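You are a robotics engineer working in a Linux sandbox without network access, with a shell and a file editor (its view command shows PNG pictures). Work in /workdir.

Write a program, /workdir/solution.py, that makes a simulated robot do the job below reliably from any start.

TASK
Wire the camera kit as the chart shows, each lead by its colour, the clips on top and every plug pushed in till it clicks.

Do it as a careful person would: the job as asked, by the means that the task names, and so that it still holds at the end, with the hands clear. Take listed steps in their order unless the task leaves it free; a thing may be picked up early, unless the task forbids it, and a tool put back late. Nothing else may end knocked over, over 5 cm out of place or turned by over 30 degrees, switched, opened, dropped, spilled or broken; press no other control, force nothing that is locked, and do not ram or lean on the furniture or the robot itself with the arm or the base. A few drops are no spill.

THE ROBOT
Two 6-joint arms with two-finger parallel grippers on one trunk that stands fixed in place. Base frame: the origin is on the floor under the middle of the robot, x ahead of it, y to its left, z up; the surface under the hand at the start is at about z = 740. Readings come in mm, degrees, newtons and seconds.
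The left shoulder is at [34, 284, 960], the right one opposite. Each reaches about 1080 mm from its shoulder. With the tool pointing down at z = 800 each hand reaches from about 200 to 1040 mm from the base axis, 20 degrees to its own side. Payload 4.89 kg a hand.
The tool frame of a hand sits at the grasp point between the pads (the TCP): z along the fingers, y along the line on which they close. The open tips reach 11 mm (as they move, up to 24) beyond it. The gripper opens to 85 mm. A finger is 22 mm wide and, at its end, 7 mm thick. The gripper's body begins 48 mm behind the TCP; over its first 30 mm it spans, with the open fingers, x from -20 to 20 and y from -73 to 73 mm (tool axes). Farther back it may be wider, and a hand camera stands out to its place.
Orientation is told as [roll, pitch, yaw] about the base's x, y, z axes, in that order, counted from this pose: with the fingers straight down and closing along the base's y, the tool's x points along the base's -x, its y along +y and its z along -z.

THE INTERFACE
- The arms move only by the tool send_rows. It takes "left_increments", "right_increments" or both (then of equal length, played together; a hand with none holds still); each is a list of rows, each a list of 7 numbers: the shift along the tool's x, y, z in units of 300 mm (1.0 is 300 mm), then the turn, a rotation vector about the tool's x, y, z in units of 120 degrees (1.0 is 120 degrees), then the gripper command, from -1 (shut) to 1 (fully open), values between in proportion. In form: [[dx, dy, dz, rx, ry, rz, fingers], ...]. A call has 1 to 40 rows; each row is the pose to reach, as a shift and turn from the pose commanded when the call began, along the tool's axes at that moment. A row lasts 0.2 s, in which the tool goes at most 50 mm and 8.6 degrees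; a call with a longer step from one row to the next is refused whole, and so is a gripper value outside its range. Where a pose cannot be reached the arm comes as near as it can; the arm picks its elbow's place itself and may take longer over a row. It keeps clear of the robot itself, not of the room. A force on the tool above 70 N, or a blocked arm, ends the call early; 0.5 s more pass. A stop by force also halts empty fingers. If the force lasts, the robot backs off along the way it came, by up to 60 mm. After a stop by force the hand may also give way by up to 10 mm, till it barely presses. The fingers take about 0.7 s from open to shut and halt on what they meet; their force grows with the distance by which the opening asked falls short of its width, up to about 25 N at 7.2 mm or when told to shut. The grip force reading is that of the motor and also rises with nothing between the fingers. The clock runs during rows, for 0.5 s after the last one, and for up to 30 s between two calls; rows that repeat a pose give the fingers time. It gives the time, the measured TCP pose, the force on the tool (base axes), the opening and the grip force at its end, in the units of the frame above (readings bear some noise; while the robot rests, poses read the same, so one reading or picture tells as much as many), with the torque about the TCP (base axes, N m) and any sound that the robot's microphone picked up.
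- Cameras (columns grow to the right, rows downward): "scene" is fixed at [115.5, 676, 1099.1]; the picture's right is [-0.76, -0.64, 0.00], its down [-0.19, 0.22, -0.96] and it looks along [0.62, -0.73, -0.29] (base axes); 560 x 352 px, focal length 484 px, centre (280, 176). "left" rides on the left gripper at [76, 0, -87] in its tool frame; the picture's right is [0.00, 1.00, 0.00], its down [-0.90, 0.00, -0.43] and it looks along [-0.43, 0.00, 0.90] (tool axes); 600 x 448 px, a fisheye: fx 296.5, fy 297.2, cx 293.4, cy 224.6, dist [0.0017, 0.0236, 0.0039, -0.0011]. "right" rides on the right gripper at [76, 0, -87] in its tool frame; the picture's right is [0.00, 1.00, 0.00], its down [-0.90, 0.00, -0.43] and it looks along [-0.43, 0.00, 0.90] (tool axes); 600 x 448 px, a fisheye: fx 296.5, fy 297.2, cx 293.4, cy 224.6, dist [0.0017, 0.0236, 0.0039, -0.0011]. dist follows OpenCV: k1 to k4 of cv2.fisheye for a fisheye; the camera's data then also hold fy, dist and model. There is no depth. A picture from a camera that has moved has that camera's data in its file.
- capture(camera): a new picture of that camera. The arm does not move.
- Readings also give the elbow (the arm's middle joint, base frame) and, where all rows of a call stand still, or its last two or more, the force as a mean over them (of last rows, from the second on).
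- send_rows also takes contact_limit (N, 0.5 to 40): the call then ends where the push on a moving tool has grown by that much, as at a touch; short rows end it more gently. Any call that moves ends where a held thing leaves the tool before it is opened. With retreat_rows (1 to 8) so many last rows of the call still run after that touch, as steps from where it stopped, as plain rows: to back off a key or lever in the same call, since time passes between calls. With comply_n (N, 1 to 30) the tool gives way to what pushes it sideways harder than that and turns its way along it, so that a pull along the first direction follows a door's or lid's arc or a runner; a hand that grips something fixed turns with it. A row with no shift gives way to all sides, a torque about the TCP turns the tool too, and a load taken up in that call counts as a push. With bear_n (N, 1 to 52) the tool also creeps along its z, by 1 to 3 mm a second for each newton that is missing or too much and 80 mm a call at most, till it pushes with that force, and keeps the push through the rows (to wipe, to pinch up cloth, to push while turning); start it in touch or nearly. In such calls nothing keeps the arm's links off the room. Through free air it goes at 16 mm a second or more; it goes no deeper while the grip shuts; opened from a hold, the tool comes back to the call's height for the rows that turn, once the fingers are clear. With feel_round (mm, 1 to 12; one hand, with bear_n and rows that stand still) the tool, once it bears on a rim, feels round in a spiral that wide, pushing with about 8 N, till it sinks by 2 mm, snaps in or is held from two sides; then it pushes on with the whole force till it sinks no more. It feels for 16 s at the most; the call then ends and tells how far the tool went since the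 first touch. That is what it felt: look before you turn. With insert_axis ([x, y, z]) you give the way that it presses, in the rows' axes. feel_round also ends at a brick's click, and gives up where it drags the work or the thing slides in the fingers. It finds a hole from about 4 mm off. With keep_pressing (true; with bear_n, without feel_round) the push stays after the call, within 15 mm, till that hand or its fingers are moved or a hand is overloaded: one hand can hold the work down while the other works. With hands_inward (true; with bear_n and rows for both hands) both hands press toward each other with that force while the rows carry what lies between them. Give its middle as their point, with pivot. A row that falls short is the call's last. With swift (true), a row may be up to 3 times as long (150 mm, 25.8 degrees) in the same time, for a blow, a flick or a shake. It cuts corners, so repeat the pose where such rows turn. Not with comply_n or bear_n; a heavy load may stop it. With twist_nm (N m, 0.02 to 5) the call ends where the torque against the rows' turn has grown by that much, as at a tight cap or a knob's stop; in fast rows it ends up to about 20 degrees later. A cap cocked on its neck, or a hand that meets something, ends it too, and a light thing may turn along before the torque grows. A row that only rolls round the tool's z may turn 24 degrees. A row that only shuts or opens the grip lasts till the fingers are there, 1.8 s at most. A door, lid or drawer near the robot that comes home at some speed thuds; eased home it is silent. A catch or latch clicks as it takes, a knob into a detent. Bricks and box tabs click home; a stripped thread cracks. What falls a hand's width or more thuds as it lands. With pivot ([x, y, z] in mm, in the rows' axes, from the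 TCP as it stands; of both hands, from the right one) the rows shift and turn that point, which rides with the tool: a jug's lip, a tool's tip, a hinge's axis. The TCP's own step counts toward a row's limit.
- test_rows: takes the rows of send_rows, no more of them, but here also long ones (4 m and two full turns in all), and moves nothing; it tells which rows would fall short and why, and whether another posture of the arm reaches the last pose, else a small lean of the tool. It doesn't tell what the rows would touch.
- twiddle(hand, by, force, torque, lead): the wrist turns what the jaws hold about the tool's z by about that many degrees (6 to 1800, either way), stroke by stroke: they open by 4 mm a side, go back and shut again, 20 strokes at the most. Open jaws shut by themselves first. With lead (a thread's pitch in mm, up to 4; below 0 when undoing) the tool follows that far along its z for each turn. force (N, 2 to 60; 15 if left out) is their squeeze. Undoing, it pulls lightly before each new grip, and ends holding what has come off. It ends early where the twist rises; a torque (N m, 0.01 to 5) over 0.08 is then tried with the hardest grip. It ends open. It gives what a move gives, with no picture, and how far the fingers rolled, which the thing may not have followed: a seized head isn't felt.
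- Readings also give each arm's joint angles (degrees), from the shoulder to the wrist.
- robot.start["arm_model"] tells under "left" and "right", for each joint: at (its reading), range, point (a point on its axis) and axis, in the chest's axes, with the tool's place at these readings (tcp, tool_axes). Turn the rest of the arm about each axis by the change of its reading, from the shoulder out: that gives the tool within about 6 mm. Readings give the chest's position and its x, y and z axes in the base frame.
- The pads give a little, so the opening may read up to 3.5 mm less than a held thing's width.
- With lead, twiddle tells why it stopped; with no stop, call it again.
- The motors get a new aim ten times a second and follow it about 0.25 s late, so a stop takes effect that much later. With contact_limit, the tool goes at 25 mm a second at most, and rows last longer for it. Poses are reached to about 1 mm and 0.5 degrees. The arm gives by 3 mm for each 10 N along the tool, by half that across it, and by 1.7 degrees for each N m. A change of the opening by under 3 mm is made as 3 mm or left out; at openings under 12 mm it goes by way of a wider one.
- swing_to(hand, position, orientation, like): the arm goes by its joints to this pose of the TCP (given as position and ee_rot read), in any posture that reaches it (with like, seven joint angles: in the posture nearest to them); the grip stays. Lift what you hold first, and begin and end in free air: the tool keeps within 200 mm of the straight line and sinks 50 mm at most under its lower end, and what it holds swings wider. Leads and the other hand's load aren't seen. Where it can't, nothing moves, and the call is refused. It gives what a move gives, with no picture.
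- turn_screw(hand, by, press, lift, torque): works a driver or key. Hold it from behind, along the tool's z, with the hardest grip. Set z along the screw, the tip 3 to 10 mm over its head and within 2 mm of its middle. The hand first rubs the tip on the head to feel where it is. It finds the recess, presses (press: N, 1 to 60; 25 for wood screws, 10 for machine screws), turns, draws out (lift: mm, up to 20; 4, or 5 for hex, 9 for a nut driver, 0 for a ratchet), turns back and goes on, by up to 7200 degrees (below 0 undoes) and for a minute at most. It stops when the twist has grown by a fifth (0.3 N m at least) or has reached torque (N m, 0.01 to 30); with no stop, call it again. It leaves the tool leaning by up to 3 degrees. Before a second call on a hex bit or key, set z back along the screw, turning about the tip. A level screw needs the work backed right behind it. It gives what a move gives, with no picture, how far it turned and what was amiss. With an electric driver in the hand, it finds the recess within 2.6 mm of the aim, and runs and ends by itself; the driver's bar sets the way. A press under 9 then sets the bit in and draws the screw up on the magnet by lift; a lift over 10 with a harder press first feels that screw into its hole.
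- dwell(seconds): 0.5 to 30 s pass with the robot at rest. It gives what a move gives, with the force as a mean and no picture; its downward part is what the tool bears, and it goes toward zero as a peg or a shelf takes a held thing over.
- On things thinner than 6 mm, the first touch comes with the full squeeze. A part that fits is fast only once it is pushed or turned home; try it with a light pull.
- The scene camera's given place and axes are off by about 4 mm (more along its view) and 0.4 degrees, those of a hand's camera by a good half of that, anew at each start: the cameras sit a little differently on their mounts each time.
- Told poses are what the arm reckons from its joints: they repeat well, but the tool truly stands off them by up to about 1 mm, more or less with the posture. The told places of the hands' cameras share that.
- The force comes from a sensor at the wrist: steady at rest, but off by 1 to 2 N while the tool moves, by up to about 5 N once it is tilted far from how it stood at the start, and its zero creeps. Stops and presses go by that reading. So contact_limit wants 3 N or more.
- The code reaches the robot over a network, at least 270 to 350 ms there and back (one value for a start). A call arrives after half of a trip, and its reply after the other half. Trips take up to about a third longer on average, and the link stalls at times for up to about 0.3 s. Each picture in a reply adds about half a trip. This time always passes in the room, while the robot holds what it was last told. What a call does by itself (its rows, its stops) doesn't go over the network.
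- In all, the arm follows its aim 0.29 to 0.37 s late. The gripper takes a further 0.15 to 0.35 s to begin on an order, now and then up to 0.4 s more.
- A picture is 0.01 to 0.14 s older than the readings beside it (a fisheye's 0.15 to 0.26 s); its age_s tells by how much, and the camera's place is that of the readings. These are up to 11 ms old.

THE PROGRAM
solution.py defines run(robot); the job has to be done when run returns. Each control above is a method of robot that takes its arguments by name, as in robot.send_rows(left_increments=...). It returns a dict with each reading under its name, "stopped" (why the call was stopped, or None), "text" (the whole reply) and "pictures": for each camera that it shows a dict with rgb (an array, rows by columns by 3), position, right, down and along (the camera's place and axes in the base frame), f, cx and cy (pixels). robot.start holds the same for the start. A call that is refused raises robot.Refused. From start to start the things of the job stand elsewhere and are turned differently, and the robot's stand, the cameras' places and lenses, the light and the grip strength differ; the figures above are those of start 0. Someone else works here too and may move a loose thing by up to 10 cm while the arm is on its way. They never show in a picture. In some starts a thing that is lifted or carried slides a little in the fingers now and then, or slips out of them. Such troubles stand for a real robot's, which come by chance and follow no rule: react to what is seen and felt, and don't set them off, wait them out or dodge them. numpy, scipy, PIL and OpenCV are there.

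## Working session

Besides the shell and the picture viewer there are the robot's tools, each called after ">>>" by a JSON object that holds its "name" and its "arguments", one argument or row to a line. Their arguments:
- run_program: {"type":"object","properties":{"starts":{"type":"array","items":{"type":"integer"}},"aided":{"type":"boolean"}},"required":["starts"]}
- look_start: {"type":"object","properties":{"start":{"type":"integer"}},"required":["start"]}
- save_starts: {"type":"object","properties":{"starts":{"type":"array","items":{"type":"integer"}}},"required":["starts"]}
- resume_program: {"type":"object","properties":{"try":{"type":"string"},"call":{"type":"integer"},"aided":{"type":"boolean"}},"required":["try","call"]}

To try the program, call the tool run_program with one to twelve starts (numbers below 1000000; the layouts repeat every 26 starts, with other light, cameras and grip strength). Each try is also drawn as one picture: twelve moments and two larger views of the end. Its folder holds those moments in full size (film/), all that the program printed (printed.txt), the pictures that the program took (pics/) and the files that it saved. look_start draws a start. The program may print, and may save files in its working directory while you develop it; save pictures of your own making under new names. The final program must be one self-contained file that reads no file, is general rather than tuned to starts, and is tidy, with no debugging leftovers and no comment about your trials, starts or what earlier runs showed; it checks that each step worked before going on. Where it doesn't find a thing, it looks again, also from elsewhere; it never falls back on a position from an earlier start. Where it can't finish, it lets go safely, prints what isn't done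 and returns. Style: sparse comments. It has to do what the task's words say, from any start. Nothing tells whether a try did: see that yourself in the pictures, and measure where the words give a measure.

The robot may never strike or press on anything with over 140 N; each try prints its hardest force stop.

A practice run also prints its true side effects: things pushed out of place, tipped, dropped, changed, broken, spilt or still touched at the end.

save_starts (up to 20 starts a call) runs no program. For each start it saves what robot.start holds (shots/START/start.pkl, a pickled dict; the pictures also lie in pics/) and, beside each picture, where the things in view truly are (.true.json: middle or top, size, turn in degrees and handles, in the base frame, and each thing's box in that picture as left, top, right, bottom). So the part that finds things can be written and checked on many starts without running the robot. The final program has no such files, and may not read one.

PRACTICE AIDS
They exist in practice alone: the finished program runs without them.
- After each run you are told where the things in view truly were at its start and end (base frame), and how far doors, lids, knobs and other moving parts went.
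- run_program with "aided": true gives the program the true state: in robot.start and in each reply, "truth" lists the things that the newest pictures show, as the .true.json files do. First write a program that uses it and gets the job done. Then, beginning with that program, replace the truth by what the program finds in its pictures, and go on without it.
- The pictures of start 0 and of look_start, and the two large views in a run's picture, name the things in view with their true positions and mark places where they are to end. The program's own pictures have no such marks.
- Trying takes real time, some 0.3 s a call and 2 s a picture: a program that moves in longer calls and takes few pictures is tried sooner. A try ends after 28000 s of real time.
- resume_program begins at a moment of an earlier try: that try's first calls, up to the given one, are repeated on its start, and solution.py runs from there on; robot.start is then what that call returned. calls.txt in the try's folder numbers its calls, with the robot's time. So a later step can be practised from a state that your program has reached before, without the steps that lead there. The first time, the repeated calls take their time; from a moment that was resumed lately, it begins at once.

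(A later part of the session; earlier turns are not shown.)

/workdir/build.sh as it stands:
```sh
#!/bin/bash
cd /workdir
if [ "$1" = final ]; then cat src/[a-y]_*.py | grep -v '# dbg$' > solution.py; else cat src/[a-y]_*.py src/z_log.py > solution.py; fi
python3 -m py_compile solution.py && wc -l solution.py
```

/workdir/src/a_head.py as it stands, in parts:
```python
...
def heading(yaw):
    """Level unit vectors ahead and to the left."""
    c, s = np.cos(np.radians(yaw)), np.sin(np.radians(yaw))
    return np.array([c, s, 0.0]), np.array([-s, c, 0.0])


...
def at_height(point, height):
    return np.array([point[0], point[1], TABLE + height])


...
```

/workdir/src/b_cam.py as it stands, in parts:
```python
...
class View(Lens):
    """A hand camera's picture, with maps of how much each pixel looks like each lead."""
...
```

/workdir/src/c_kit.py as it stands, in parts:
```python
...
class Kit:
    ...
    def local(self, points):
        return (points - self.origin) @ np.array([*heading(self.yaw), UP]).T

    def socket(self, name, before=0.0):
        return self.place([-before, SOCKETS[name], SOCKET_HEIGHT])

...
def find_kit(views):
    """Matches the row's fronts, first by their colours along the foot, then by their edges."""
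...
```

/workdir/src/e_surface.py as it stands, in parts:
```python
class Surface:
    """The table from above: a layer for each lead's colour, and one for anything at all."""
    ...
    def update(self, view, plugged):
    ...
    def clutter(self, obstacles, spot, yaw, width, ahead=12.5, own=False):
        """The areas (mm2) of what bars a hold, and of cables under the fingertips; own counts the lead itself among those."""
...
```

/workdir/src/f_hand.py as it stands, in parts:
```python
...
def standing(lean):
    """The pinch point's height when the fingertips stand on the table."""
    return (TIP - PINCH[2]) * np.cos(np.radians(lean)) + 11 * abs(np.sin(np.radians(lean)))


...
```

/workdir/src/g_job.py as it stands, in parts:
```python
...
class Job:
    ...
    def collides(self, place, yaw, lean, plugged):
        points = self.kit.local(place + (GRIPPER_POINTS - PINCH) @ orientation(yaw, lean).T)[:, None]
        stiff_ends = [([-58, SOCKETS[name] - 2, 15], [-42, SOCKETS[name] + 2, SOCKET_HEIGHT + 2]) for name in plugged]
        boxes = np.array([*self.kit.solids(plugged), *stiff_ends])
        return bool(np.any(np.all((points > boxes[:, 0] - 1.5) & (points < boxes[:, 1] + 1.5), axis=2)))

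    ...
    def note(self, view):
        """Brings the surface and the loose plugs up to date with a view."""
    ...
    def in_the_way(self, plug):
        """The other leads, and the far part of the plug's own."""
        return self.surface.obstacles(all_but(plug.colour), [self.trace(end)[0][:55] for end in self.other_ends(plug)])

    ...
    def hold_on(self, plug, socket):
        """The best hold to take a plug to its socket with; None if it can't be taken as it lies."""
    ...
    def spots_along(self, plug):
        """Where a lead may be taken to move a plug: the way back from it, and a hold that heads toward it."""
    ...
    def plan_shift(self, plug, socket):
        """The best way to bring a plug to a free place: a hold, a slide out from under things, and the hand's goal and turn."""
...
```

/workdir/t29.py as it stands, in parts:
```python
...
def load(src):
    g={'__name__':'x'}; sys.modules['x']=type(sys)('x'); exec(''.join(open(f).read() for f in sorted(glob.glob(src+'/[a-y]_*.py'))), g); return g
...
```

View /workdir/runs/036_start184/film.png

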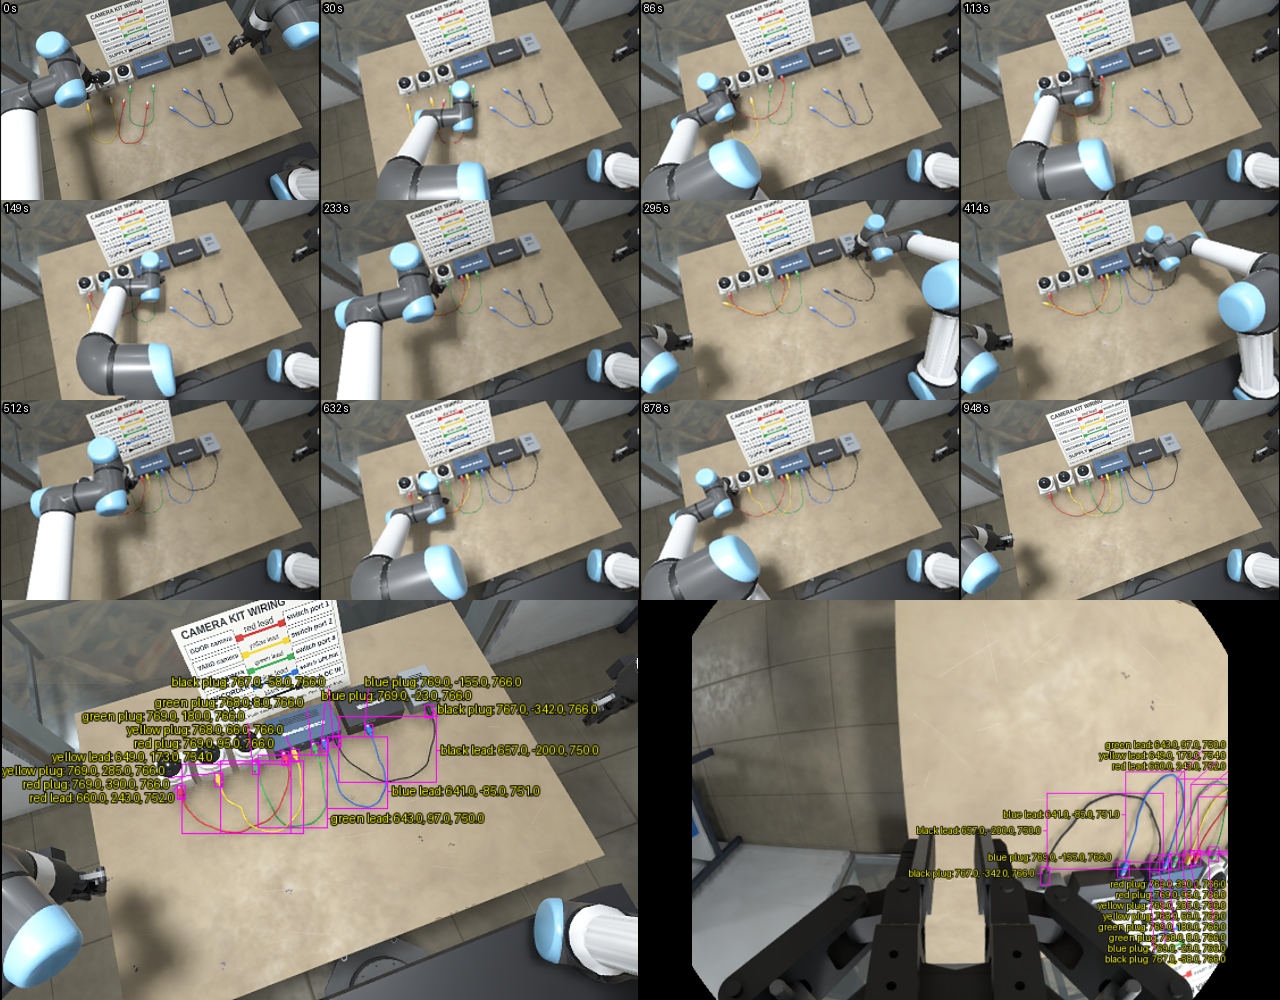

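```bash
cd /workdir; cat > pv.py <<'EOF'
"""Sheet of a run's own pictures by file number."""
import sys, glob, cv2, numpy as np
run, nums = sys.argv[1], sys.argv[2].split(',')
ims=[]
for n in nums:
    f=glob.glob(f'runs/{run}/pics/{int(n):03d}_*.png')[0]
    im=np.ascontiguousarray(cv2.imread(f)[::-1,::-1][110:448,60:540]); cv2.putText(im,n,(4,18),0,.6,(255,255,255),3); cv2.putText(im,n,(4,18),0,.6,(0,0,0),1); ims.append(im)
while len(ims)%4: ims.append(np.zeros_like(ims[0]))
cv2.imwrite('v/s.png',np.vstack([np.hstack(ims[i:i+4]) for i in range(0,len(ims),4)]))
EOF
python3 pv.py 036_start184 99,102,109,119,121,126,128,133,215,218,229,232,245,263,280,297
```

```text
(no output)
```

View /workdir/v/s.png

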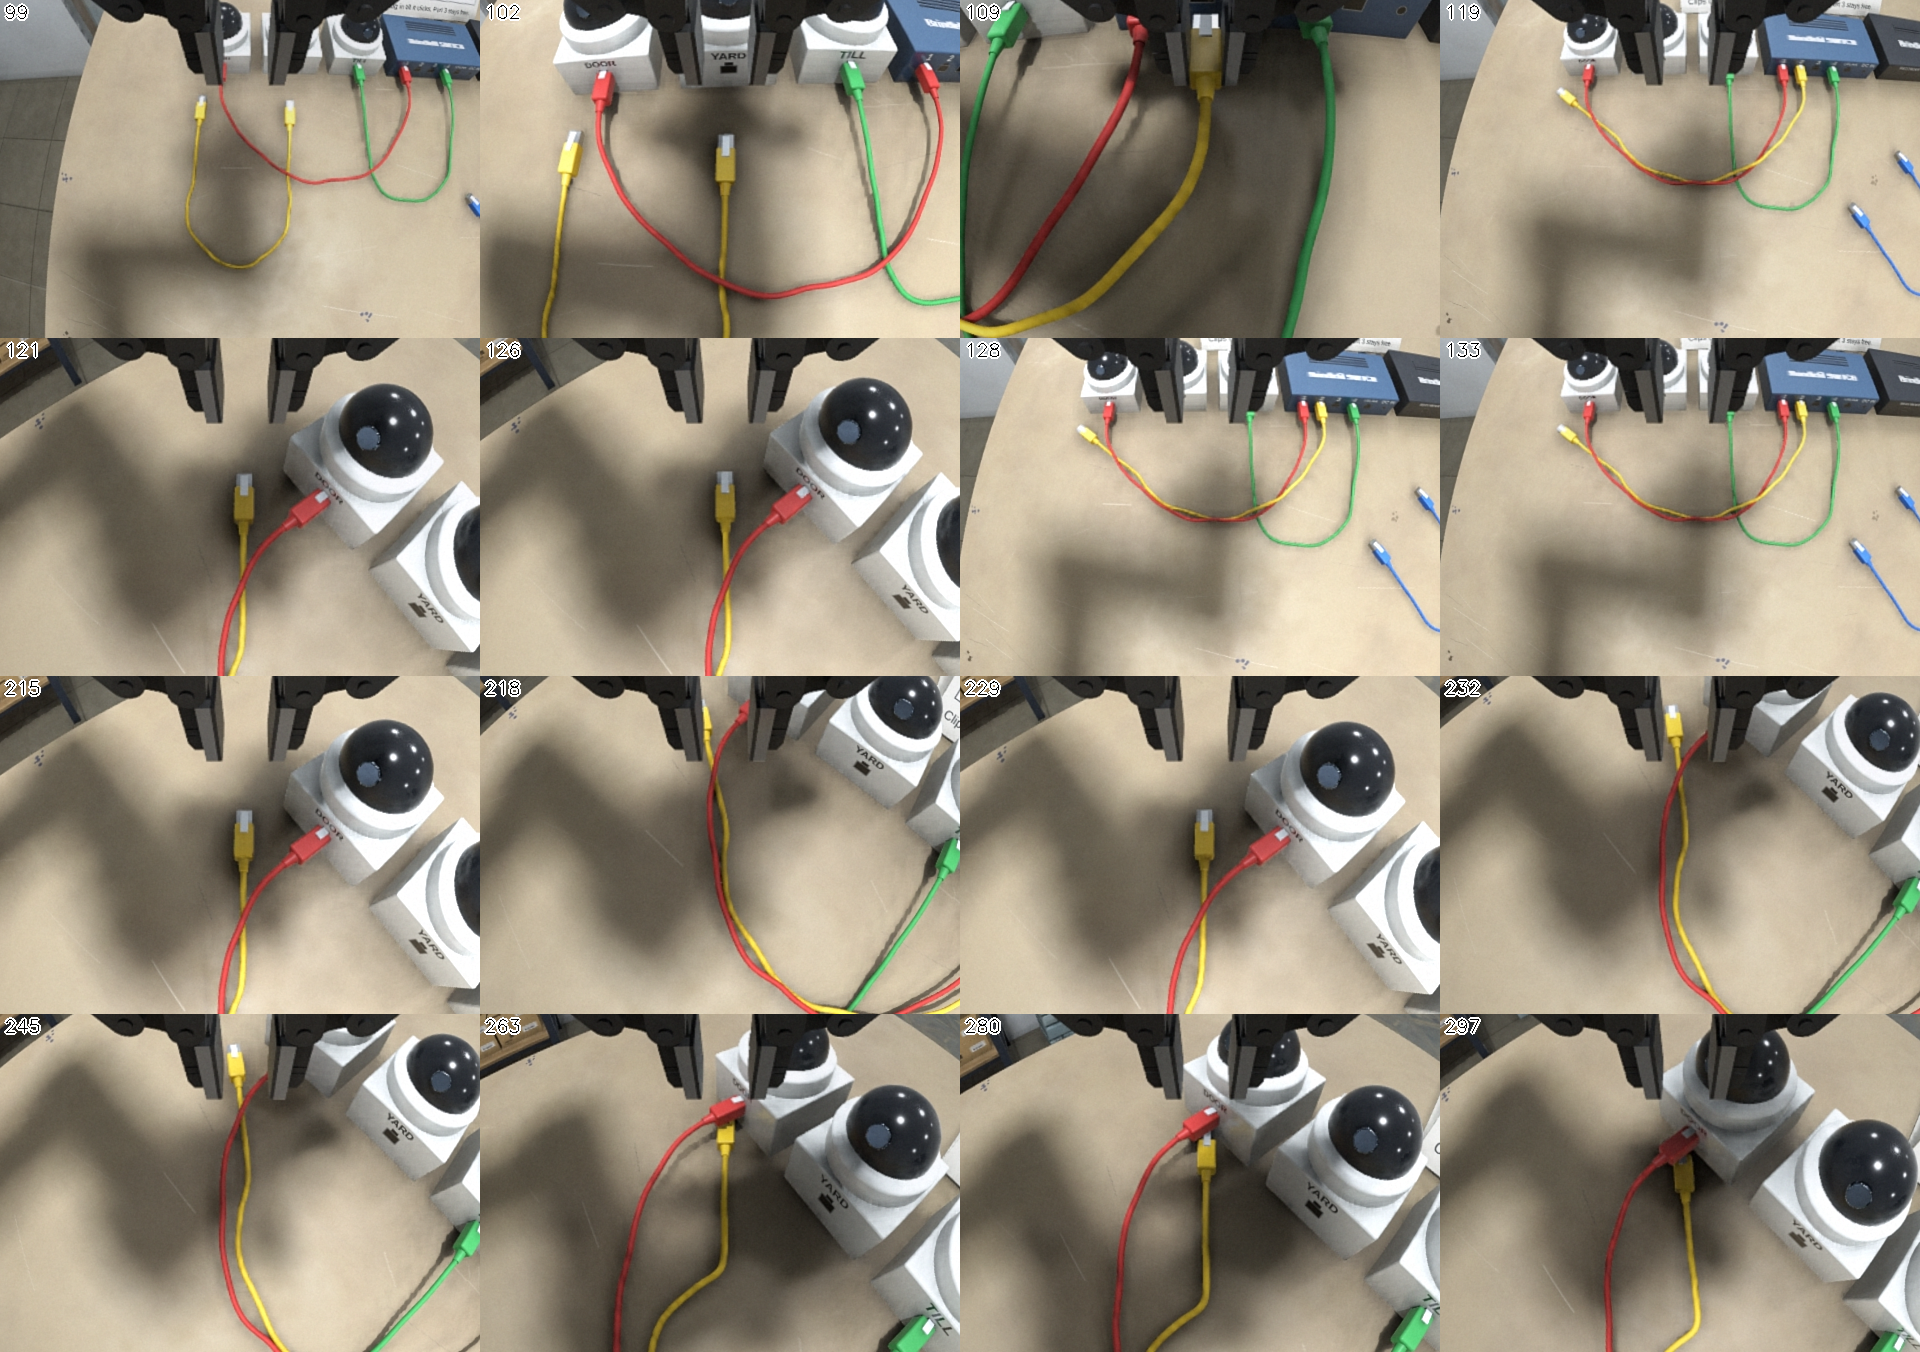

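```bash
cd /workdir; cat > t31.py <<'EOF'
"""Offline replay of a moment from a run's pictures alone."""
import glob, json, pickle, sys, numpy as np, cv2
g={'__name__':'x'}; sys.modules['x']=type(sys)('x'); exec(''.join(open(f).read() for f in sorted(glob.glob('src/[a-y]_*.py'))), g); globals().update({k:v for k,v in g.items() if k[0]!='_'})
def view(run,n):
    f=glob.glob(f'runs/{run}/pics/{n:03d}_*.png')[0]
    j=json.load(open(f[:-4]+'.json')); j['rgb']=cv2.imread(f)[...,::-1].copy()
    return View(j,np.array(j['position']),np.array([j['right'],j['down'],j['along']]))
def job_at(run,nums,plugged):
    class R: pass
    r=R(); r.start=pickle.load(open('shots/2/start.pkl','rb'))
    job=Job(r); job.kit=find_kit([view(run,2),view(run,3)]); job.surface=Surface(job.kit); job.hand=job.hands[0]
    job.plugged={n:(job.hand,job.kit.socket(n)) for n in plugged}
    for n in nums: job.note(view(run,n))
    return job
if __name__=='__main__':
    job=job_at('036_start184',[119,121],['DOOR','port 1','TILL','port 4','port 2'])
    p=job.loose['yellow'][0]; print(job.kit.local(p.at),p.yaw,p.score)
    print(job.hold_on(p,'YARD'))
    for back in (-22,-15,-8,0,7,14,35):
        spot=p.at-back*heading(p.yaw)[0]
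        print(back, job.surface.clutter(job.in_the_way(p),spot,p.yaw,14).round(), [(dy,[int(job.collides(at_height(spot,standing(l)),p.yaw+dy+f,l,job.plugged)) for f in (0,180) for l in (0,-14,-25)]) for dy in (-30,-15,0,15,30)])
    for back,h in job.spots_along(p): print(back,round(h.clutter),h.raised)
    print(job.plan_shift(p,'YARD'))
EOF
python3 t31.py
```

```text
[-49.40659794 324.63531297   6.        ] 52.75144786891161 0.8411234678461856
None
-22 [0. 0.] [(-30, [0, 0, 0, 0, 1, 1]), (-15, [1, 0, 0, 1, 1, 1]), (0, [1, 1, 1, 1, 1, 1]), (15, [1, 1, 1, 1, 1, 1]), (30, [1, 1, 1, 1, 1, 0])]
-15 [0. 0.] [(-30, [0, 0, 0, 0, 1, 1]), (-15, [1, 0, 0, 1, 1, 1]), (0, [1, 1, 1, 1, 1, 1]), (15, [1, 1, 1, 1, 1, 1]), (30, [1, 1, 1, 1, 1, 1])]
-8 [0. 0.] [(-30, [0, 0, 0, 0, 1, 1]), (-15, [1, 0, 0, 1, 1, 1]), (0, [1, 1, 1, 1, 1, 1]), (15, [1, 1, 1, 1, 1, 1]), (30, [1, 1, 1, 1, 1, 1])]
0 [0. 0.] [(-30, [0, 0, 0, 1, 1, 1]), (-15, [0, 0, 1, 0, 1, 1]), (0, [1, 1, 1, 1, 1, 1]), (15, [1, 1, 1, 1, 1, 1]), (30, [1, 1, 1, 1, 1, 1])]
7 [0. 0.] [(-30, [1, 1, 1, 1, 1, 1]), (-15, [1, 1, 1, 1, 1, 1]), (0, [1, 1, 1, 1, 1, 1]), (15, [1, 1, 1, 1, 1, 1]), (30, [1, 1, 1, 1, 1, 1])]
14 [ 0. 14.] [(-30, [1, 1, 1, 1, 1, 1]), (-15, [1, 1, 1, 1, 1, 1]), (0, [1, 1, 1, 1, 1, 1]), (15, [1, 1, 1, 1, 1, 1]), (30, [1, 1, 1, 1, 1, 1])]
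35 [  5. 137.] [(-30, [1, 0, 1, 1, 1, 1]), (-15, [1, 1, 1, 1, 1, 1]), (0, [1, 1, 1, 1, 1, 1]), (15, [1, 1, 1, 1, 1, 1]), (30, [1, 1, 1, 1, 1, 1])]
0 0 False
7 0 False
14 0 True
-8 0 False
-15 0 False
-22 0 False
None
```

>>> {"name": "run_program", "arguments": {
  "starts": [194,195,196,197,198,199,200,201,202,203,204,205]
}}

```text
start 194: the program ran to its end; ended at 617 s after 298 calls; force stops 0; side effects: none; picture: runs/037_start194/film.png
truly, at the start (base frame, mm): red lead middle [727.0, 163.0, 748.0]; red plug middle [841.0, 247.0, 746.0], turned -82.0 degrees; red plug middle [859.0, 120.0, 747.0], turned -82.0 degrees; yellow lead middle [647.0, 305.0, 743.0]; yellow plug middle [788.0, 326.0, 746.0], turned -108.0 degrees; yellow plug middle [748.0, 204.0, 746.0], turned -108.0 degrees; green lead middle [667.0, 33.0, 743.0]; green plug middle [790.0, 106.0, 746.0], turned -86.0 degrees; green plug middle [800.0, -22.0, 746.0], turned -86.0 degrees; blue lead middle [698.0, -117.0, 743.0]; blue plug middle [833.0, -69.0, 746.0], turned -97.0 degrees; blue plug middle [817.0, -196.0, 746.0], turned -97.0 degrees; black lead middle [693.0, -282.0, 743.0]; black plug middle [832.0, -252.0, 746.0], turned -104.0 degrees; black plug middle [800.0, -376.0, 746.0], turned -104.0 degrees
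truly, at the end (base frame, mm): red lead middle [770.0, 220.0, 758.0]; red plug middle [868.0, 390.0, 766.0], turned -90.0 degrees; red plug middle [868.0, 95.0, 765.0], turned -90.0 degrees; yellow lead middle [748.0, 184.0, 753.0]; yellow plug middle [868.0, 285.0, 765.0], turned -90.0 degrees; yellow plug middle [869.0, 66.0, 766.0], turned -90.0 degrees; green lead middle [743.0, 90.0, 749.0]; green plug middle [868.0, 180.0, 765.0], turned -90.0 degrees; green plug middle [868.0, 8.0, 765.0], turned -90.0 degrees; blue lead middle [742.0, -85.0, 750.0]; blue plug middle [868.0, -23.0, 766.0], turned -90.0 degrees; blue plug middle [869.0, -155.0, 766.0], turned -90.0 degrees; black lead middle [757.0, -200.0, 751.0]; black plug middle [867.0, -58.0, 766.0], turned -90.0 degrees; black plug middle [867.0, -342.0, 766.0], turned -90.0 degrees

start 195: the program ran to its end; ended at 716 s after 336 calls; force stops 0; side effects: none; picture: runs/037_start195/film.png
truly, at the start (base frame, mm): red lead middle [568.0, 215.0, 744.0]; red plug middle [714.0, 250.0, 746.0], turned -103.0 degrees; red plug middle [665.0, 102.0, 747.0], turned -114.0 degrees; yellow lead middle [642.0, 477.0, 743.0]; yellow plug middle [785.0, 463.0, 746.0], turned -122.0 degrees; yellow plug middle [717.0, 354.0, 746.0], turned -122.0 degrees; green lead middle [659.0, 87.0, 743.0]; green plug middle [801.0, 89.0, 746.0], turned -116.0 degrees; green plug middle [747.0, -27.0, 746.0], turned -116.0 degrees; blue lead middle [597.0, -138.0, 743.0]; blue plug middle [722.0, -68.0, 746.0], turned -87.0 degrees; blue plug middle [728.0, -196.0, 746.0], turned -87.0 degrees; black lead middle [536.0, -296.0, 743.0]; black plug middle [669.0, -248.0, 746.0], turned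 -97.0 degrees; black plug middle [654.0, -375.0, 746.0], turned -97.0 degrees
truly, at the end (base frame, mm): red lead middle [711.0, 234.0, 753.0]; red plug middle [819.0, 390.0, 766.0], turned -90.0 degrees; red plug middle [818.0, 95.0, 766.0], turned -90.0 degrees; yellow lead middle [702.0, 198.0, 753.0]; yellow plug middle [819.0, 285.0, 766.0], turned -90.0 degrees; yellow plug middle [819.0, 66.0, 766.0], turned -90.0 degrees; green lead middle [693.0, 93.0, 750.0]; green plug middle [819.0, 180.0, 766.0], turned -90.0 degrees; green plug middle [819.0, 8.0, 766.0], turned -90.0 degrees; blue lead middle [692.0, -85.0, 750.0]; blue plug middle [819.0, -23.0, 766.0], turned -90.0 degrees; blue plug middle [819.0, -155.0, 766.0], turned -90.0 degrees; black lead middle [707.0, -200.0, 752.0]; black plug middle [817.0, -58.0, 766.0], turned -90.0 degrees; black plug middle [817.0, -342.0, 766.0], turned -90.0 degrees

start 196: the program ran to its end; ended at 603 s after 261 calls; force stops 0; side effects: none; picture: runs/037_start196/film.png
truly, at the start (base frame, mm): red lead middle [638.0, 27.0, 743.0]; red plug middle [755.0, 111.0, 746.0], turned -81.0 degrees; red plug middle [775.0, -16.0, 746.0], turned -81.0 degrees; yellow lead middle [651.0, 247.0, 743.0]; yellow plug middle [741.0, 358.0, 746.0], turned -66.0 degrees; yellow plug middle [794.0, 241.0, 746.0], turned -66.0 degrees; green lead middle [636.0, -196.0, 745.0]; green plug middle [733.0, -91.0, 747.0], turned -69.0 degrees; green plug middle [781.0, -213.0, 746.0], turned -73.0 degrees; blue lead middle [652.0, -199.0, 744.0]; blue plug middle [781.0, -144.0, 746.0], turned -93.0 degrees; blue plug middle [776.0, -274.0, 746.0], turned -90.0 degrees; black lead middle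 [530.0, -393.0, 743.0]; black plug middle [652.0, -323.0, 746.0], turned -87.0 degrees; black plug middle [659.0, -451.0, 746.0], turned -87.0 degrees
truly, at the end (base frame, mm): red lead middle [711.0, 184.0, 751.0]; red plug middle [819.0, 340.0, 766.0], turned -90.0 degrees; red plug middle [819.0, 45.0, 766.0], turned -90.0 degrees; yellow lead middle [702.0, 147.0, 751.0]; yellow plug middle [819.0, 235.0, 766.0], turned -90.0 degrees; yellow plug middle [818.0, 16.0, 766.0], turned -90.0 degrees; green lead middle [708.0, 1.0, 755.0]; green plug middle [819.0, 130.0, 766.0], turned -90.0 degrees; green plug middle [819.0, -42.0, 766.0], turned -90.0 degrees; blue lead middle [711.0, -88.0, 751.0]; blue plug middle [819.0, -73.0, 766.0], turned -90.0 degrees; blue plug middle [819.0, -205.0, 766.0], turned -90.0 degrees; black lead middle [707.0, -250.0, 751.0]; black plug middle [817.0, -108.0, 766.0], turned -90.0 degrees; black plug middle [817.0, -392.0, 766.0], turned -90.0 degrees

start 197: the program ran to its end; ended at 671 s after 316 calls; force stops 1, the hardest at 70 N; side effects: none; picture: runs/037_start197/film.png
truly, at the start (base frame, mm): red lead middle [534.0, 100.0, 744.0]; red plug middle [624.0, 220.0, 747.0], turned -57.0 degrees; red plug middle [668.0, 105.0, 747.0], turned -60.0 degrees; yellow lead middle [577.0, 261.0, 743.0]; yellow plug middle [662.0, 367.0, 746.0], turned -70.0 degrees; yellow plug middle [728.0, 254.0, 746.0], turned -66.0 degrees; green lead middle [598.0, 110.0, 745.0]; green plug middle [742.0, 132.0, 746.0], turned -102.0 degrees; green plug middle [701.0, 18.0, 747.0], turned -106.0 degrees; blue lead middle [654.0, 66.0, 743.0]; blue plug middle [798.0, 61.0, 746.0], turned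 -119.0 degrees; blue plug middle [734.0, -51.0, 746.0], turned -114.0 degrees; black lead middle [708.0, -314.0, 743.0]; black plug middle [825.0, -234.0, 746.0], turned -83.0 degrees; black plug middle [841.0, -361.0, 746.0], turned -83.0 degrees
truly, at the end (base frame, mm): red lead middle [709.0, 291.0, 754.0]; red plug middle [819.0, 440.0, 766.0], turned -90.0 degrees; red plug middle [819.0, 145.0, 766.0], turned -90.0 degrees; yellow lead middle [697.0, 226.0, 750.0]; yellow plug middle [819.0, 335.0, 766.0], turned -90.0 degrees; yellow plug middle [818.0, 116.0, 766.0], turned -89.0 degrees; green lead middle [695.0, 165.0, 753.0]; green plug middle [819.0, 230.0, 766.0], turned -90.0 degrees; green plug middle [819.0, 58.0, 766.0], turned -90.0 degrees; blue lead middle [692.0, -43.0, 750.0]; blue plug middle [819.0, 27.0, 766.0], turned -90.0 degrees; blue plug middle [819.0, -105.0, 766.0], turned -90.0 degrees; black lead middle [707.0, -150.0, 751.0]; black plug middle [817.0, -8.0, 765.0], turned -90.0 degrees; black plug middle [817.0, -292.0, 766.0], turned -90.0 degrees

start 198: the program ran to its end; ended at 870 s after 403 calls; force stops 0; side effects: none; picture: runs/037_start198/film.png
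truly, at the start (base frame, mm): red lead middle [541.0, 53.0, 743.0]; red plug middle [683.0, 50.0, 746.0], turned -117.0 degrees; red plug middle [626.0, -63.0, 746.0], turned -117.0 degrees; yellow lead middle [617.0, 212.0, 743.0]; yellow plug middle [727.0, 304.0, 746.0], turned -76.0 degrees; yellow plug middle [757.0, 179.0, 746.0], turned -76.0 degrees; green lead middle [610.0, 32.0, 744.0]; green plug middle [740.0, 60.0, 746.0], turned -112.0 degrees; green plug middle [720.0, -80.0, 746.0], turned -111.0 degrees; blue lead middle [650.0, -189.0, 743.0]; blue plug middle [793.0, -202.0, 746.0], turned -122.0 degrees; blue plug middle [726.0, -311.0, 746.0], turned -122.0 degrees; black lead middle [573.0, -478.0, 743.0]; black plug middle [666.0, -372.0, 746.0], turned -68.0 degrees; black plug middle [714.0, -491.0, 746.0], turned -68.0 degrees
truly, at the end (base frame, mm): red lead middle [712.0, 130.0, 753.0]; red plug middle [818.0, 290.0, 766.0], turned -90.0 degrees; red plug middle [819.0, -5.0, 766.0], turned -90.0 degrees; yellow lead middle [697.0, 79.0, 752.0]; yellow plug middle [819.0, 185.0, 766.0], turned -90.0 degrees; yellow plug middle [818.0, -34.0, 766.0], turned -90.0 degrees; green lead middle [710.0, 40.0, 752.0]; green plug middle [819.0, 80.0, 766.0], turned -90.0 degrees; green plug middle [818.0, -92.0, 766.0], turned -90.0 degrees; blue lead middle [692.0, -185.0, 750.0]; blue plug middle [818.0, -123.0, 766.0], turned -90.0 degrees; blue plug middle [819.0, -255.0, 766.0], turned -90.0 degrees; black lead middle [707.0, -300.0, 751.0]; black plug middle [817.0, -158.0, 765.0], turned -91.0 degrees; black plug middle [817.0, -442.0, 765.0], turned -90.0 degrees

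start 199: the program ran to its end; ended at 626 s after 288 calls; force stops 0; side effects: none; picture: runs/037_start199/film.png
truly, at the start (base frame, mm): red lead middle [584.0, 157.0, 743.0]; red plug middle [727.0, 169.0, 746.0], turned -112.0 degrees; red plug middle [680.0, 50.0, 746.0], turned -112.0 degrees; yellow lead middle [643.0, 325.0, 743.0]; yellow plug middle [748.0, 422.0, 746.0], turned -74.0 degrees; yellow plug middle [784.0, 300.0, 746.0], turned -74.0 degrees; green lead middle [656.0, 115.0, 743.0]; green plug middle [799.0, 135.0, 746.0], turned -110.0 degrees; green plug middle [756.0, 15.0, 746.0], turned -110.0 degrees; blue lead middle [572.0, -155.0, 743.0]; blue plug middle [700.0, -82.0, 746.0], turned -88.0 degrees; blue plug middle [699.0, -223.0, 751.0], turned -89.0 degrees; black lead middle [635.0, -262.0, 744.0]; black plug middle [775.0, -271.0, 746.0], turned -120.0 degrees; black plug middle [712.0, -382.0, 746.0], turned -121.0 degrees
truly, at the end (base frame, mm): red lead middle [712.0, 229.0, 753.0]; red plug middle [819.0, 390.0, 766.0], turned -90.0 degrees; red plug middle [818.0, 95.0, 766.0], turned -91.0 degrees; yellow lead middle [700.0, 194.0, 751.0]; yellow plug middle [819.0, 285.0, 766.0], turned -90.0 degrees; yellow plug middle [819.0, 66.0, 766.0], turned -90.0 degrees; green lead middle [694.0, 102.0, 751.0]; green plug middle [818.0, 180.0, 766.0], turned -90.0 degrees; green plug middle [819.0, 8.0, 766.0], turned -90.0 degrees; blue lead middle [692.0, -83.0, 750.0]; blue plug middle [819.0, -23.0, 766.0], turned -90.0 degrees; blue plug middle [819.0, -155.0, 766.0], turned -90.0 degrees; black lead middle [707.0, -200.0, 752.0]; black plug middle [817.0, -58.0, 766.0], turned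 -90.0 degrees; black plug middle [817.0, -342.0, 766.0], turned -90.0 degrees

start 200: the program ran to its end; ended at 561 s after 257 calls; force stops 0; side effects: none; picture: runs/037_start200/film.png
truly, at the start (base frame, mm): red lead middle [586.0, 72.0, 743.0]; red plug middle [693.0, 167.0, 746.0], turned -75.0 degrees; red plug middle [726.0, 44.0, 746.0], turned -75.0 degrees; yellow lead middle [565.0, 157.0, 744.0]; yellow plug middle [698.0, 211.0, 746.0], turned -94.0 degrees; yellow plug middle [688.0, 84.0, 746.0], turned -94.0 degrees; green lead middle [592.0, -135.0, 744.0]; green plug middle [678.0, -17.0, 746.0], turned -61.0 degrees; green plug middle [732.0, -132.0, 746.0], turned -63.0 degrees; blue lead middle [566.0, -210.0, 743.0]; blue plug middle [644.0, -90.0, 746.0], turned -56.0 degrees; blue plug middle [709.0, -200.0, 746.0], turned -59.0 degrees; black lead middle [514.0, -362.0, 743.0]; black plug middle [623.0, -271.0, 746.0], turned -76.0 degrees; black plug middle [651.0, -396.0, 746.0], turned -77.0 degrees
truly, at the end (base frame, mm): red lead middle [710.0, 136.0, 753.0]; red plug middle [818.0, 290.0, 766.0], turned -90.0 degrees; red plug middle [819.0, -5.0, 766.0], turned -90.0 degrees; yellow lead middle [705.0, 99.0, 752.0]; yellow plug middle [819.0, 185.0, 766.0], turned -90.0 degrees; yellow plug middle [818.0, -34.0, 766.0], turned -89.0 degrees; green lead middle [693.0, -2.0, 752.0]; green plug middle [818.0, 80.0, 766.0], turned -90.0 degrees; green plug middle [819.0, -92.0, 766.0], turned -90.0 degrees; blue lead middle [692.0, -184.0, 750.0]; blue plug middle [819.0, -123.0, 766.0], turned -90.0 degrees; blue plug middle [819.0, -255.0, 766.0], turned -90.0 degrees; black lead middle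 [707.0, -300.0, 752.0]; black plug middle [817.0, -158.0, 766.0], turned -90.0 degrees; black plug middle [817.0, -442.0, 766.0], turned -90.0 degrees

start 201: the program ran to its end; ended at 592 s after 277 calls; force stops 0; side effects: none; picture: runs/037_start201/film.png
truly, at the start (base frame, mm): red lead middle [659.0, 253.0, 743.0]; red plug middle [794.0, 303.0, 746.0], turned -96.0 degrees; red plug middle [780.0, 175.0, 746.0], turned -96.0 degrees; yellow lead middle [631.0, 390.0, 743.0]; yellow plug middle [732.0, 492.0, 746.0], turned -71.0 degrees; yellow plug middle [773.0, 371.0, 746.0], turned -71.0 degrees; green lead middle [618.0, 54.0, 743.0]; green plug middle [743.0, 117.0, 746.0], turned -88.0 degrees; green plug middle [750.0, -11.0, 746.0], turned -91.0 degrees; blue lead middle [612.0, 29.0, 744.0]; blue plug middle [754.0, 28.0, 746.0], turned -114.0 degrees; blue plug middle [698.0, -87.0, 746.0], turned -117.0 degrees; black lead middle [552.0, -239.0, 743.0]; black plug middle [650.0, -137.0, 746.0], turned -70.0 degrees; black plug middle [693.0, -257.0, 746.0], turned -70.0 degrees
truly, at the end (base frame, mm): red lead middle [709.0, 290.0, 754.0]; red plug middle [819.0, 440.0, 766.0], turned -90.0 degrees; red plug middle [819.0, 145.0, 766.0], turned -90.0 degrees; yellow lead middle [697.0, 229.0, 751.0]; yellow plug middle [819.0, 335.0, 766.0], turned -90.0 degrees; yellow plug middle [818.0, 116.0, 766.0], turned -90.0 degrees; green lead middle [694.0, 133.0, 751.0]; green plug middle [819.0, 230.0, 766.0], turned -90.0 degrees; green plug middle [819.0, 58.0, 766.0], turned -90.0 degrees; blue lead middle [696.0, -16.0, 751.0]; blue plug middle [818.0, 27.0, 766.0], turned -90.0 degrees; blue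 plug middle [819.0, -105.0, 766.0], turned -90.0 degrees; black lead middle [707.0, -150.0, 751.0]; black plug middle [817.0, -8.0, 766.0], turned -90.0 degrees; black plug middle [817.0, -292.0, 766.0], turned -90.0 degrees

start 202: the program ran to its end; ended at 624 s after 297 calls; force stops 0; side effects: none; picture: runs/037_start202/film.png
truly, at the start (base frame, mm): red lead middle [643.0, 142.0, 743.0]; red plug middle [784.0, 168.0, 746.0], turned -106.0 degrees; red plug middle [748.0, 45.0, 746.0], turned -106.0 degrees; yellow lead middle [687.0, 447.0, 743.0]; yellow plug middle [829.0, 433.0, 746.0], turned -122.0 degrees; yellow plug middle [762.0, 325.0, 746.0], turned -122.0 degrees; green lead middle [645.0, 45.0, 744.0]; green plug middle [779.0, 97.0, 746.0], turned -95.0 degrees; green plug middle [767.0, -30.0, 746.0], turned -95.0 degrees; blue lead middle [637.0, -198.0, 743.0]; blue plug middle [720.0, -81.0, 746.0], turned -62.0 degrees; blue plug middle [781.0, -194.0, 746.0], turned -62.0 degrees; black lead middle [670.0, -419.0, 743.0]; black plug middle [749.0, -302.0, 746.0], turned -61.0 degrees; black plug middle [811.0, -414.0, 746.0], turned -61.0 degrees
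truly, at the end (base frame, mm): red lead middle [762.0, 231.0, 753.0]; red plug middle [869.0, 390.0, 766.0], turned -90.0 degrees; red plug middle [869.0, 95.0, 766.0], turned -90.0 degrees; yellow lead middle [751.0, 196.0, 753.0]; yellow plug middle [869.0, 285.0, 766.0], turned -90.0 degrees; yellow plug middle [868.0, 66.0, 766.0], turned -90.0 degrees; green lead middle [743.0, 97.0, 750.0]; green plug middle [869.0, 180.0, 766.0], turned -90.0 degrees; green plug middle [869.0, 8.0, 766.0], turned -90.0 degrees; blue lead middle [742.0, -85.0, 750.0]; blue plug middle [869.0, -23.0, 766.0], turned -90.0 degrees; blue plug middle [869.0, -155.0, 766.0], turned -90.0 degrees; black lead middle [757.0, -199.0, 752.0]; black plug middle [867.0, -58.0, 766.0], turned -90.0 degrees; black plug middle [867.0, -342.0, 766.0], turned -90.0 degrees

start 203: the program ran to its end; ended at 615 s after 281 calls; force stops 0; side effects: none; picture: runs/037_start203/film.png
truly, at the start (base frame, mm): red lead middle [715.0, 165.0, 744.0]; red plug middle [842.0, 238.0, 746.0], turned -87.0 degrees; red plug middle [842.0, 112.0, 747.0], turned -83.0 degrees; yellow lead middle [590.0, 135.0, 743.0]; yellow plug middle [689.0, 245.0, 746.0], turned -64.0 degrees; yellow plug middle [727.0, 129.0, 747.0], turned -67.0 degrees; green lead middle [705.0, 29.0, 744.0]; green plug middle [843.0, 43.0, 746.0], turned -114.0 degrees; green plug middle [804.0, -81.0, 746.0], turned -112.0 degrees; blue lead middle [609.0, -240.0, 743.0]; blue plug middle [733.0, -168.0, 746.0], turned -86.0 degrees; blue plug middle [742.0, -296.0, 746.0], turned -86.0 degrees; black lead middle [688.0, -460.0, 743.0]; black plug middle [825.0, -424.0, 746.0], turned -102.0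 degrees; black plug middle [798.0, -549.0, 746.0], turned -102.0 degrees
truly, at the end (base frame, mm): red lead middle [760.0, 142.0, 750.0]; red plug middle [869.0, 290.0, 766.0], turned -90.0 degrees; red plug middle [869.0, -5.0, 766.0], turned -90.0 degrees; yellow lead middle [747.0, 77.0, 752.0]; yellow plug middle [869.0, 185.0, 766.0], turned -90.0 degrees; yellow plug middle [868.0, -34.0, 766.0], turned -90.0 degrees; green lead middle [743.0, -10.0, 751.0]; green plug middle [869.0, 80.0, 766.0], turned -90.0 degrees; green plug middle [869.0, -92.0, 766.0], turned -90.0 degrees; blue lead middle [742.0, -185.0, 750.0]; blue plug middle [868.0, -123.0, 766.0], turned -90.0 degrees; blue plug middle [869.0, -255.0, 766.0], turned -90.0 degrees; black lead middle [757.0, -298.0, 752.0]; black plug middle [867.0, -158.0, 766.0], turned -90.0 degrees; black plug middle [867.0, -442.0, 766.0], turned -90.0 degrees

start 204: the program ran to its end; ended at 652 s after 286 calls; force stops 0; side effects: none; picture: runs/037_start204/film.png
truly, at the start (base frame, mm): red lead middle [495.0, 240.0, 743.0]; red plug middle [635.0, 285.0, 746.0], turned -96.0 degrees; red plug middle [606.0, 151.0, 746.0], turned -103.0 degrees; yellow lead middle [577.0, 301.0, 744.0]; yellow plug middle [679.0, 405.0, 746.0], turned -73.0 degrees; yellow plug middle [716.0, 282.0, 746.0], turned -68.0 degrees; green lead middle [570.0, 81.0, 743.0]; green plug middle [713.0, 81.0, 746.0], turned -116.0 degrees; green plug middle [657.0, -34.0, 746.0], turned -116.0 degrees; blue lead middle [465.0, 104.0, 744.0]; blue plug middle [602.0, 92.0, 747.0], turned -123.0 degrees; blue plug middle [547.0, -17.0, 746.0], turned -121.0 degrees; black lead middle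 [502.0, -205.0, 743.0]; black plug middle [586.0, -91.0, 746.0], turned -63.0 degrees; black plug middle [644.0, -205.0, 746.0], turned -63.0 degrees
truly, at the end (base frame, mm): red lead middle [661.0, 332.0, 751.0]; red plug middle [769.0, 490.0, 766.0], turned -90.0 degrees; red plug middle [769.0, 195.0, 766.0], turned -90.0 degrees; yellow lead middle [652.0, 298.0, 750.0]; yellow plug middle [769.0, 385.0, 766.0], turned -90.0 degrees; yellow plug middle [768.0, 166.0, 766.0], turned -90.0 degrees; green lead middle [646.0, 173.0, 752.0]; green plug middle [769.0, 280.0, 766.0], turned -90.0 degrees; green plug middle [769.0, 108.0, 766.0], turned -90.0 degrees; blue lead middle [643.0, 24.0, 751.0]; blue plug middle [769.0, 77.0, 766.0], turned -90.0 degrees; blue plug middle [769.0, -55.0, 766.0], turned -90.0 degrees; black lead middle [657.0, -100.0, 752.0]; black plug middle [767.0, 42.0, 766.0], turned -90.0 degrees; black plug middle [767.0, -242.0, 766.0], turned -90.0 degrees

start 205: the program ran to its end; ended at 697 s after 301 calls; force stops 0; side effects: none; picture: runs/037_start205/film.png
truly, at the start (base frame, mm): red lead middle [653.0, 58.0, 744.0]; red plug middle [763.0, 148.0, 746.0], turned -78.0 degrees; red plug middle [793.0, 23.0, 746.0], turned -77.0 degrees; yellow lead middle [776.0, 495.0, 743.0]; yellow plug middle [919.0, 480.0, 746.0], turned -123.0 degrees; yellow plug middle [850.0, 372.0, 746.0], turned -123.0 degrees; green lead middle [674.0, 40.0, 743.0]; green plug middle [826.0, 75.0, 746.0], turned -101.0 degrees; green plug middle [772.0, -48.0, 746.0], turned -95.0 degrees; blue lead middle [550.0, -60.0, 745.0]; blue plug middle [674.0, 14.0, 748.0], turned -84.0 degrees; blue plug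 middle [681.0, -119.0, 746.0], turned -88.0 degrees; black lead middle [575.0, -260.0, 743.0]; black plug middle [683.0, -169.0, 746.0], turned -77.0 degrees; black plug middle [713.0, -293.0, 746.0], turned -77.0 degrees
truly, at the end (base frame, mm): red lead middle [784.0, 206.0, 754.0]; red plug middle [868.0, 390.0, 766.0], turned -90.0 degrees; red plug middle [869.0, 95.0, 766.0], turned -90.0 degrees; yellow lead middle [747.0, 175.0, 752.0]; yellow plug middle [868.0, 285.0, 766.0], turned -90.0 degrees; yellow plug middle [868.0, 66.0, 766.0], turned -90.0 degrees; green lead middle [744.0, 93.0, 749.0]; green plug middle [868.0, 180.0, 766.0], turned -90.0 degrees; green plug middle [869.0, 8.0, 766.0], turned -90.0 degrees; blue lead middle [772.0, -28.0, 753.0]; blue plug middle [868.0, -23.0, 766.0], turned -91.0 degrees; blue plug middle [869.0, -155.0, 766.0], turned -90.0 degrees; black lead middle [757.0, -200.0, 751.0]; black plug middle [867.0, -58.0, 766.0], turned -90.0 degrees
```

```bash
cd /workdir; awk '{print $4,$5,$6,$7,$8}' runs/037_start197/calls.txt | sort | uniq -c; python3 - <<'EOF'
import glob,json,numpy as np
d='runs/037_start197'
L=[l.split() for l in open(d+'/calls.txt')]
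t=[0]+[float(l[1]) for l in L]
pics=[f for f in sorted(glob.glob(d+'/pics/*.json')) if '/000_' not in f]
out='';k=0
for i,l in enumerate(L):
    if l[3]=='capture':
        j=json.load(open(pics[k])); out+=f"\n[{i+1} {pics[k].split('/')[-1][:5]} {np.round(j['position']).astype(int).tolist()}]"; k+=1
    else: out+=f" {t[i+1]-t[i]:.1f}"
print(out)
EOF
```

```text
     48 capture    
    268 send_rows    
 2.8
[2 002_l [536, 271, 1084]]
[3 003_r [535, -190, 1084]] 2.1
[5 006_l [504, 264, 1130]]
[6 007_r [502, -117, 1131]] 13.0 2.7
[9 011_l [574, 79, 1131]] 5.2
[11 014_l [664, 147, 956]] 3.3 2.4 1.1 1.5 9.0
[17 022_l [696, 232, 867]] 1.7 2.5 2.3 1.1 2.0 1.3 1.3 2.7
[26 033_l [574, 124, 1130]] 4.8
[28 036_l [637, 62, 957]] 3.8 2.4 1.1 1.5 7.2
[34 044_l [697, 58, 867]] 1.8 2.5 2.3 1.1 1.9 1.4 1.3 3.0
[43 055_l [555, 311, 1131]] 3.6
[45 058_l [585, 341, 958]] 3.5 2.4 1.1 1.7 9.8
[51 066_l [696, 336, 866]] 1.8 2.5 2.3 1.1 2.4 1.3 1.3 2.5
[60 077_l [573, 292, 1130]] 4.3
[62 079_l [667, 197, 957]] 3.8
[64 082_l [643, 188, 963]] 3.4 2.4 1.1 1.6 2.9 1.3 1.8 1.5 1.4 1.5 2.4
[76 096_l [572, 281, 1131]] 4.6
[78 099_l [642, 193, 956]] 3.1 2.3 1.2 1.7 8.5
[84 106_l [697, 116, 867]] 1.7 2.5 2.3 1.2 1.9 1.3 1.3 2.8
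[93 116_l [513, 157, 1130]] 4.1
[95 118_l [600, 66, 957]] 3.0 2.3 1.1 1.6 9.4
[101 126_l [695, 146, 866]] 1.7 2.6 2.3 1.1 2.3 1.3 1.3 2.7
[110 136_l [574, 172, 1131]] 5.4
[112 138_l [588, 171, 958]] 3.5 1.7 1.9 8.4 13.9
[118 146_l [695, 440, 872]] 1.8 2.5 2.3 1.1 2.0 1.3 1.3 3.5
[127 156_l [573, 7, 1130]] 3.3
[129 158_l [647, 102, 956]] 3.9
[131 160_l [663, -15, 956]] 3.9 2.5 1.1 1.5 6.7
[137 167_l [699, -105, 867]] 1.8 2.5 2.3 1.1 2.3 1.3 1.4 2.4
[146 177_l [575, -20, 1130]] 3.6
[148 179_l [685, 65, 957]] 2.8
[150 181_l [659, 61, 963]] 3.3 2.3 1.2 1.7 2.9 7.2 1.9 1.5 1.4 1.5 2.0
[162 195_l [576, -20, 1131]] 3.3
[164 197_l [685, -19, 956]] 2.5
[166 199_l [721, -19, 957]] 3.1 2.5 1.1 1.5 7.4
[172 206_l [697, 29, 866]] 1.8 2.5 2.3 1.1 2.3 1.3 1.3 4.2 2.3
[182 216_r [573, -296, 1129]] 2.7
[184 219_r [602, -126, 1130]] 3.7
[186 221_r [764, -370, 956]] 2.7
[188 223_r [737, -376, 963]] 2.4 2.4 1.1 1.7 2.9 5.8 1.9 1.8 1.3 1.5 2.1
[200 236_r [574, -272, 1131]] 2.6
[202 238_r [604, -102, 1130]] 3.4
[204 240_r [696, -316, 956]] 2.4 2.4 1.1 1.7 5.4
[210 247_r [700, -293, 866]] 1.6 2.7 2.5 1.6 1.3 1.3 2.4
[218 255_r [572, -266, 1129]] 2.6
[220 257_r [602, -95, 1130]] 3.2
[222 260_r [723, -208, 942]] 2.4 2.5 1.1 1.5 20.3
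[228 267_r [682, -8, 852]] 1.7 2.8 2.6 1.5 1.3 1.4 2.4 1.7 2.0 1.7 2.0 1.5 1.3 1.3 2.5 1.7 2.1 1.7 2.1 1.5 1.3 1.3 4.0 4.5 1.7 2.1 1.7 2.0 1.5 1.4 1.3 1.7 1.7 2.1 1.5 2.2 1.5 1.3 1.3 1.1 1.9 2.1 1.5 2.2 1.5 1.3 1.3 1.4 1.7 2.1 1.5 2.0 1.7 1.3 1.4 1.9 1.9 2.2 1.7 2.0 1.5 2.2 1.3 1.7 1.7 1.9 1.7 2.2 1.5 1.3 1.3 2.4 2.5 2.1 1.7 2.0 1.6 1.3 1.3 1.5 1.7 1.9 1.8 2.0 1.9 1.3 1.4 2.7
```

View /workdir/runs/037_start197/film.png

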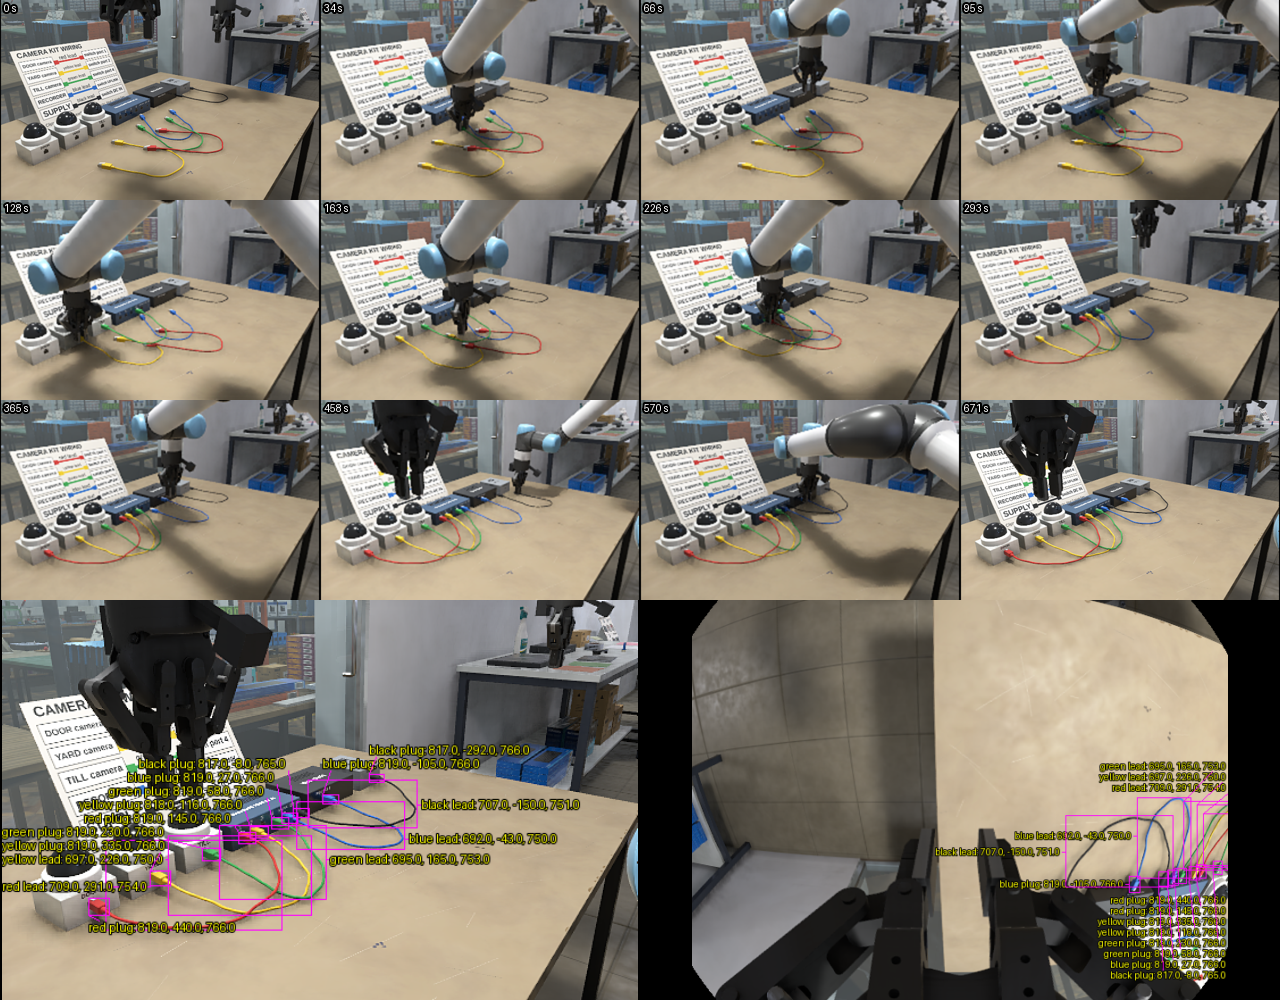

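```bash
cd /workdir; ./build.sh
```

```text
1530 solution.py
```

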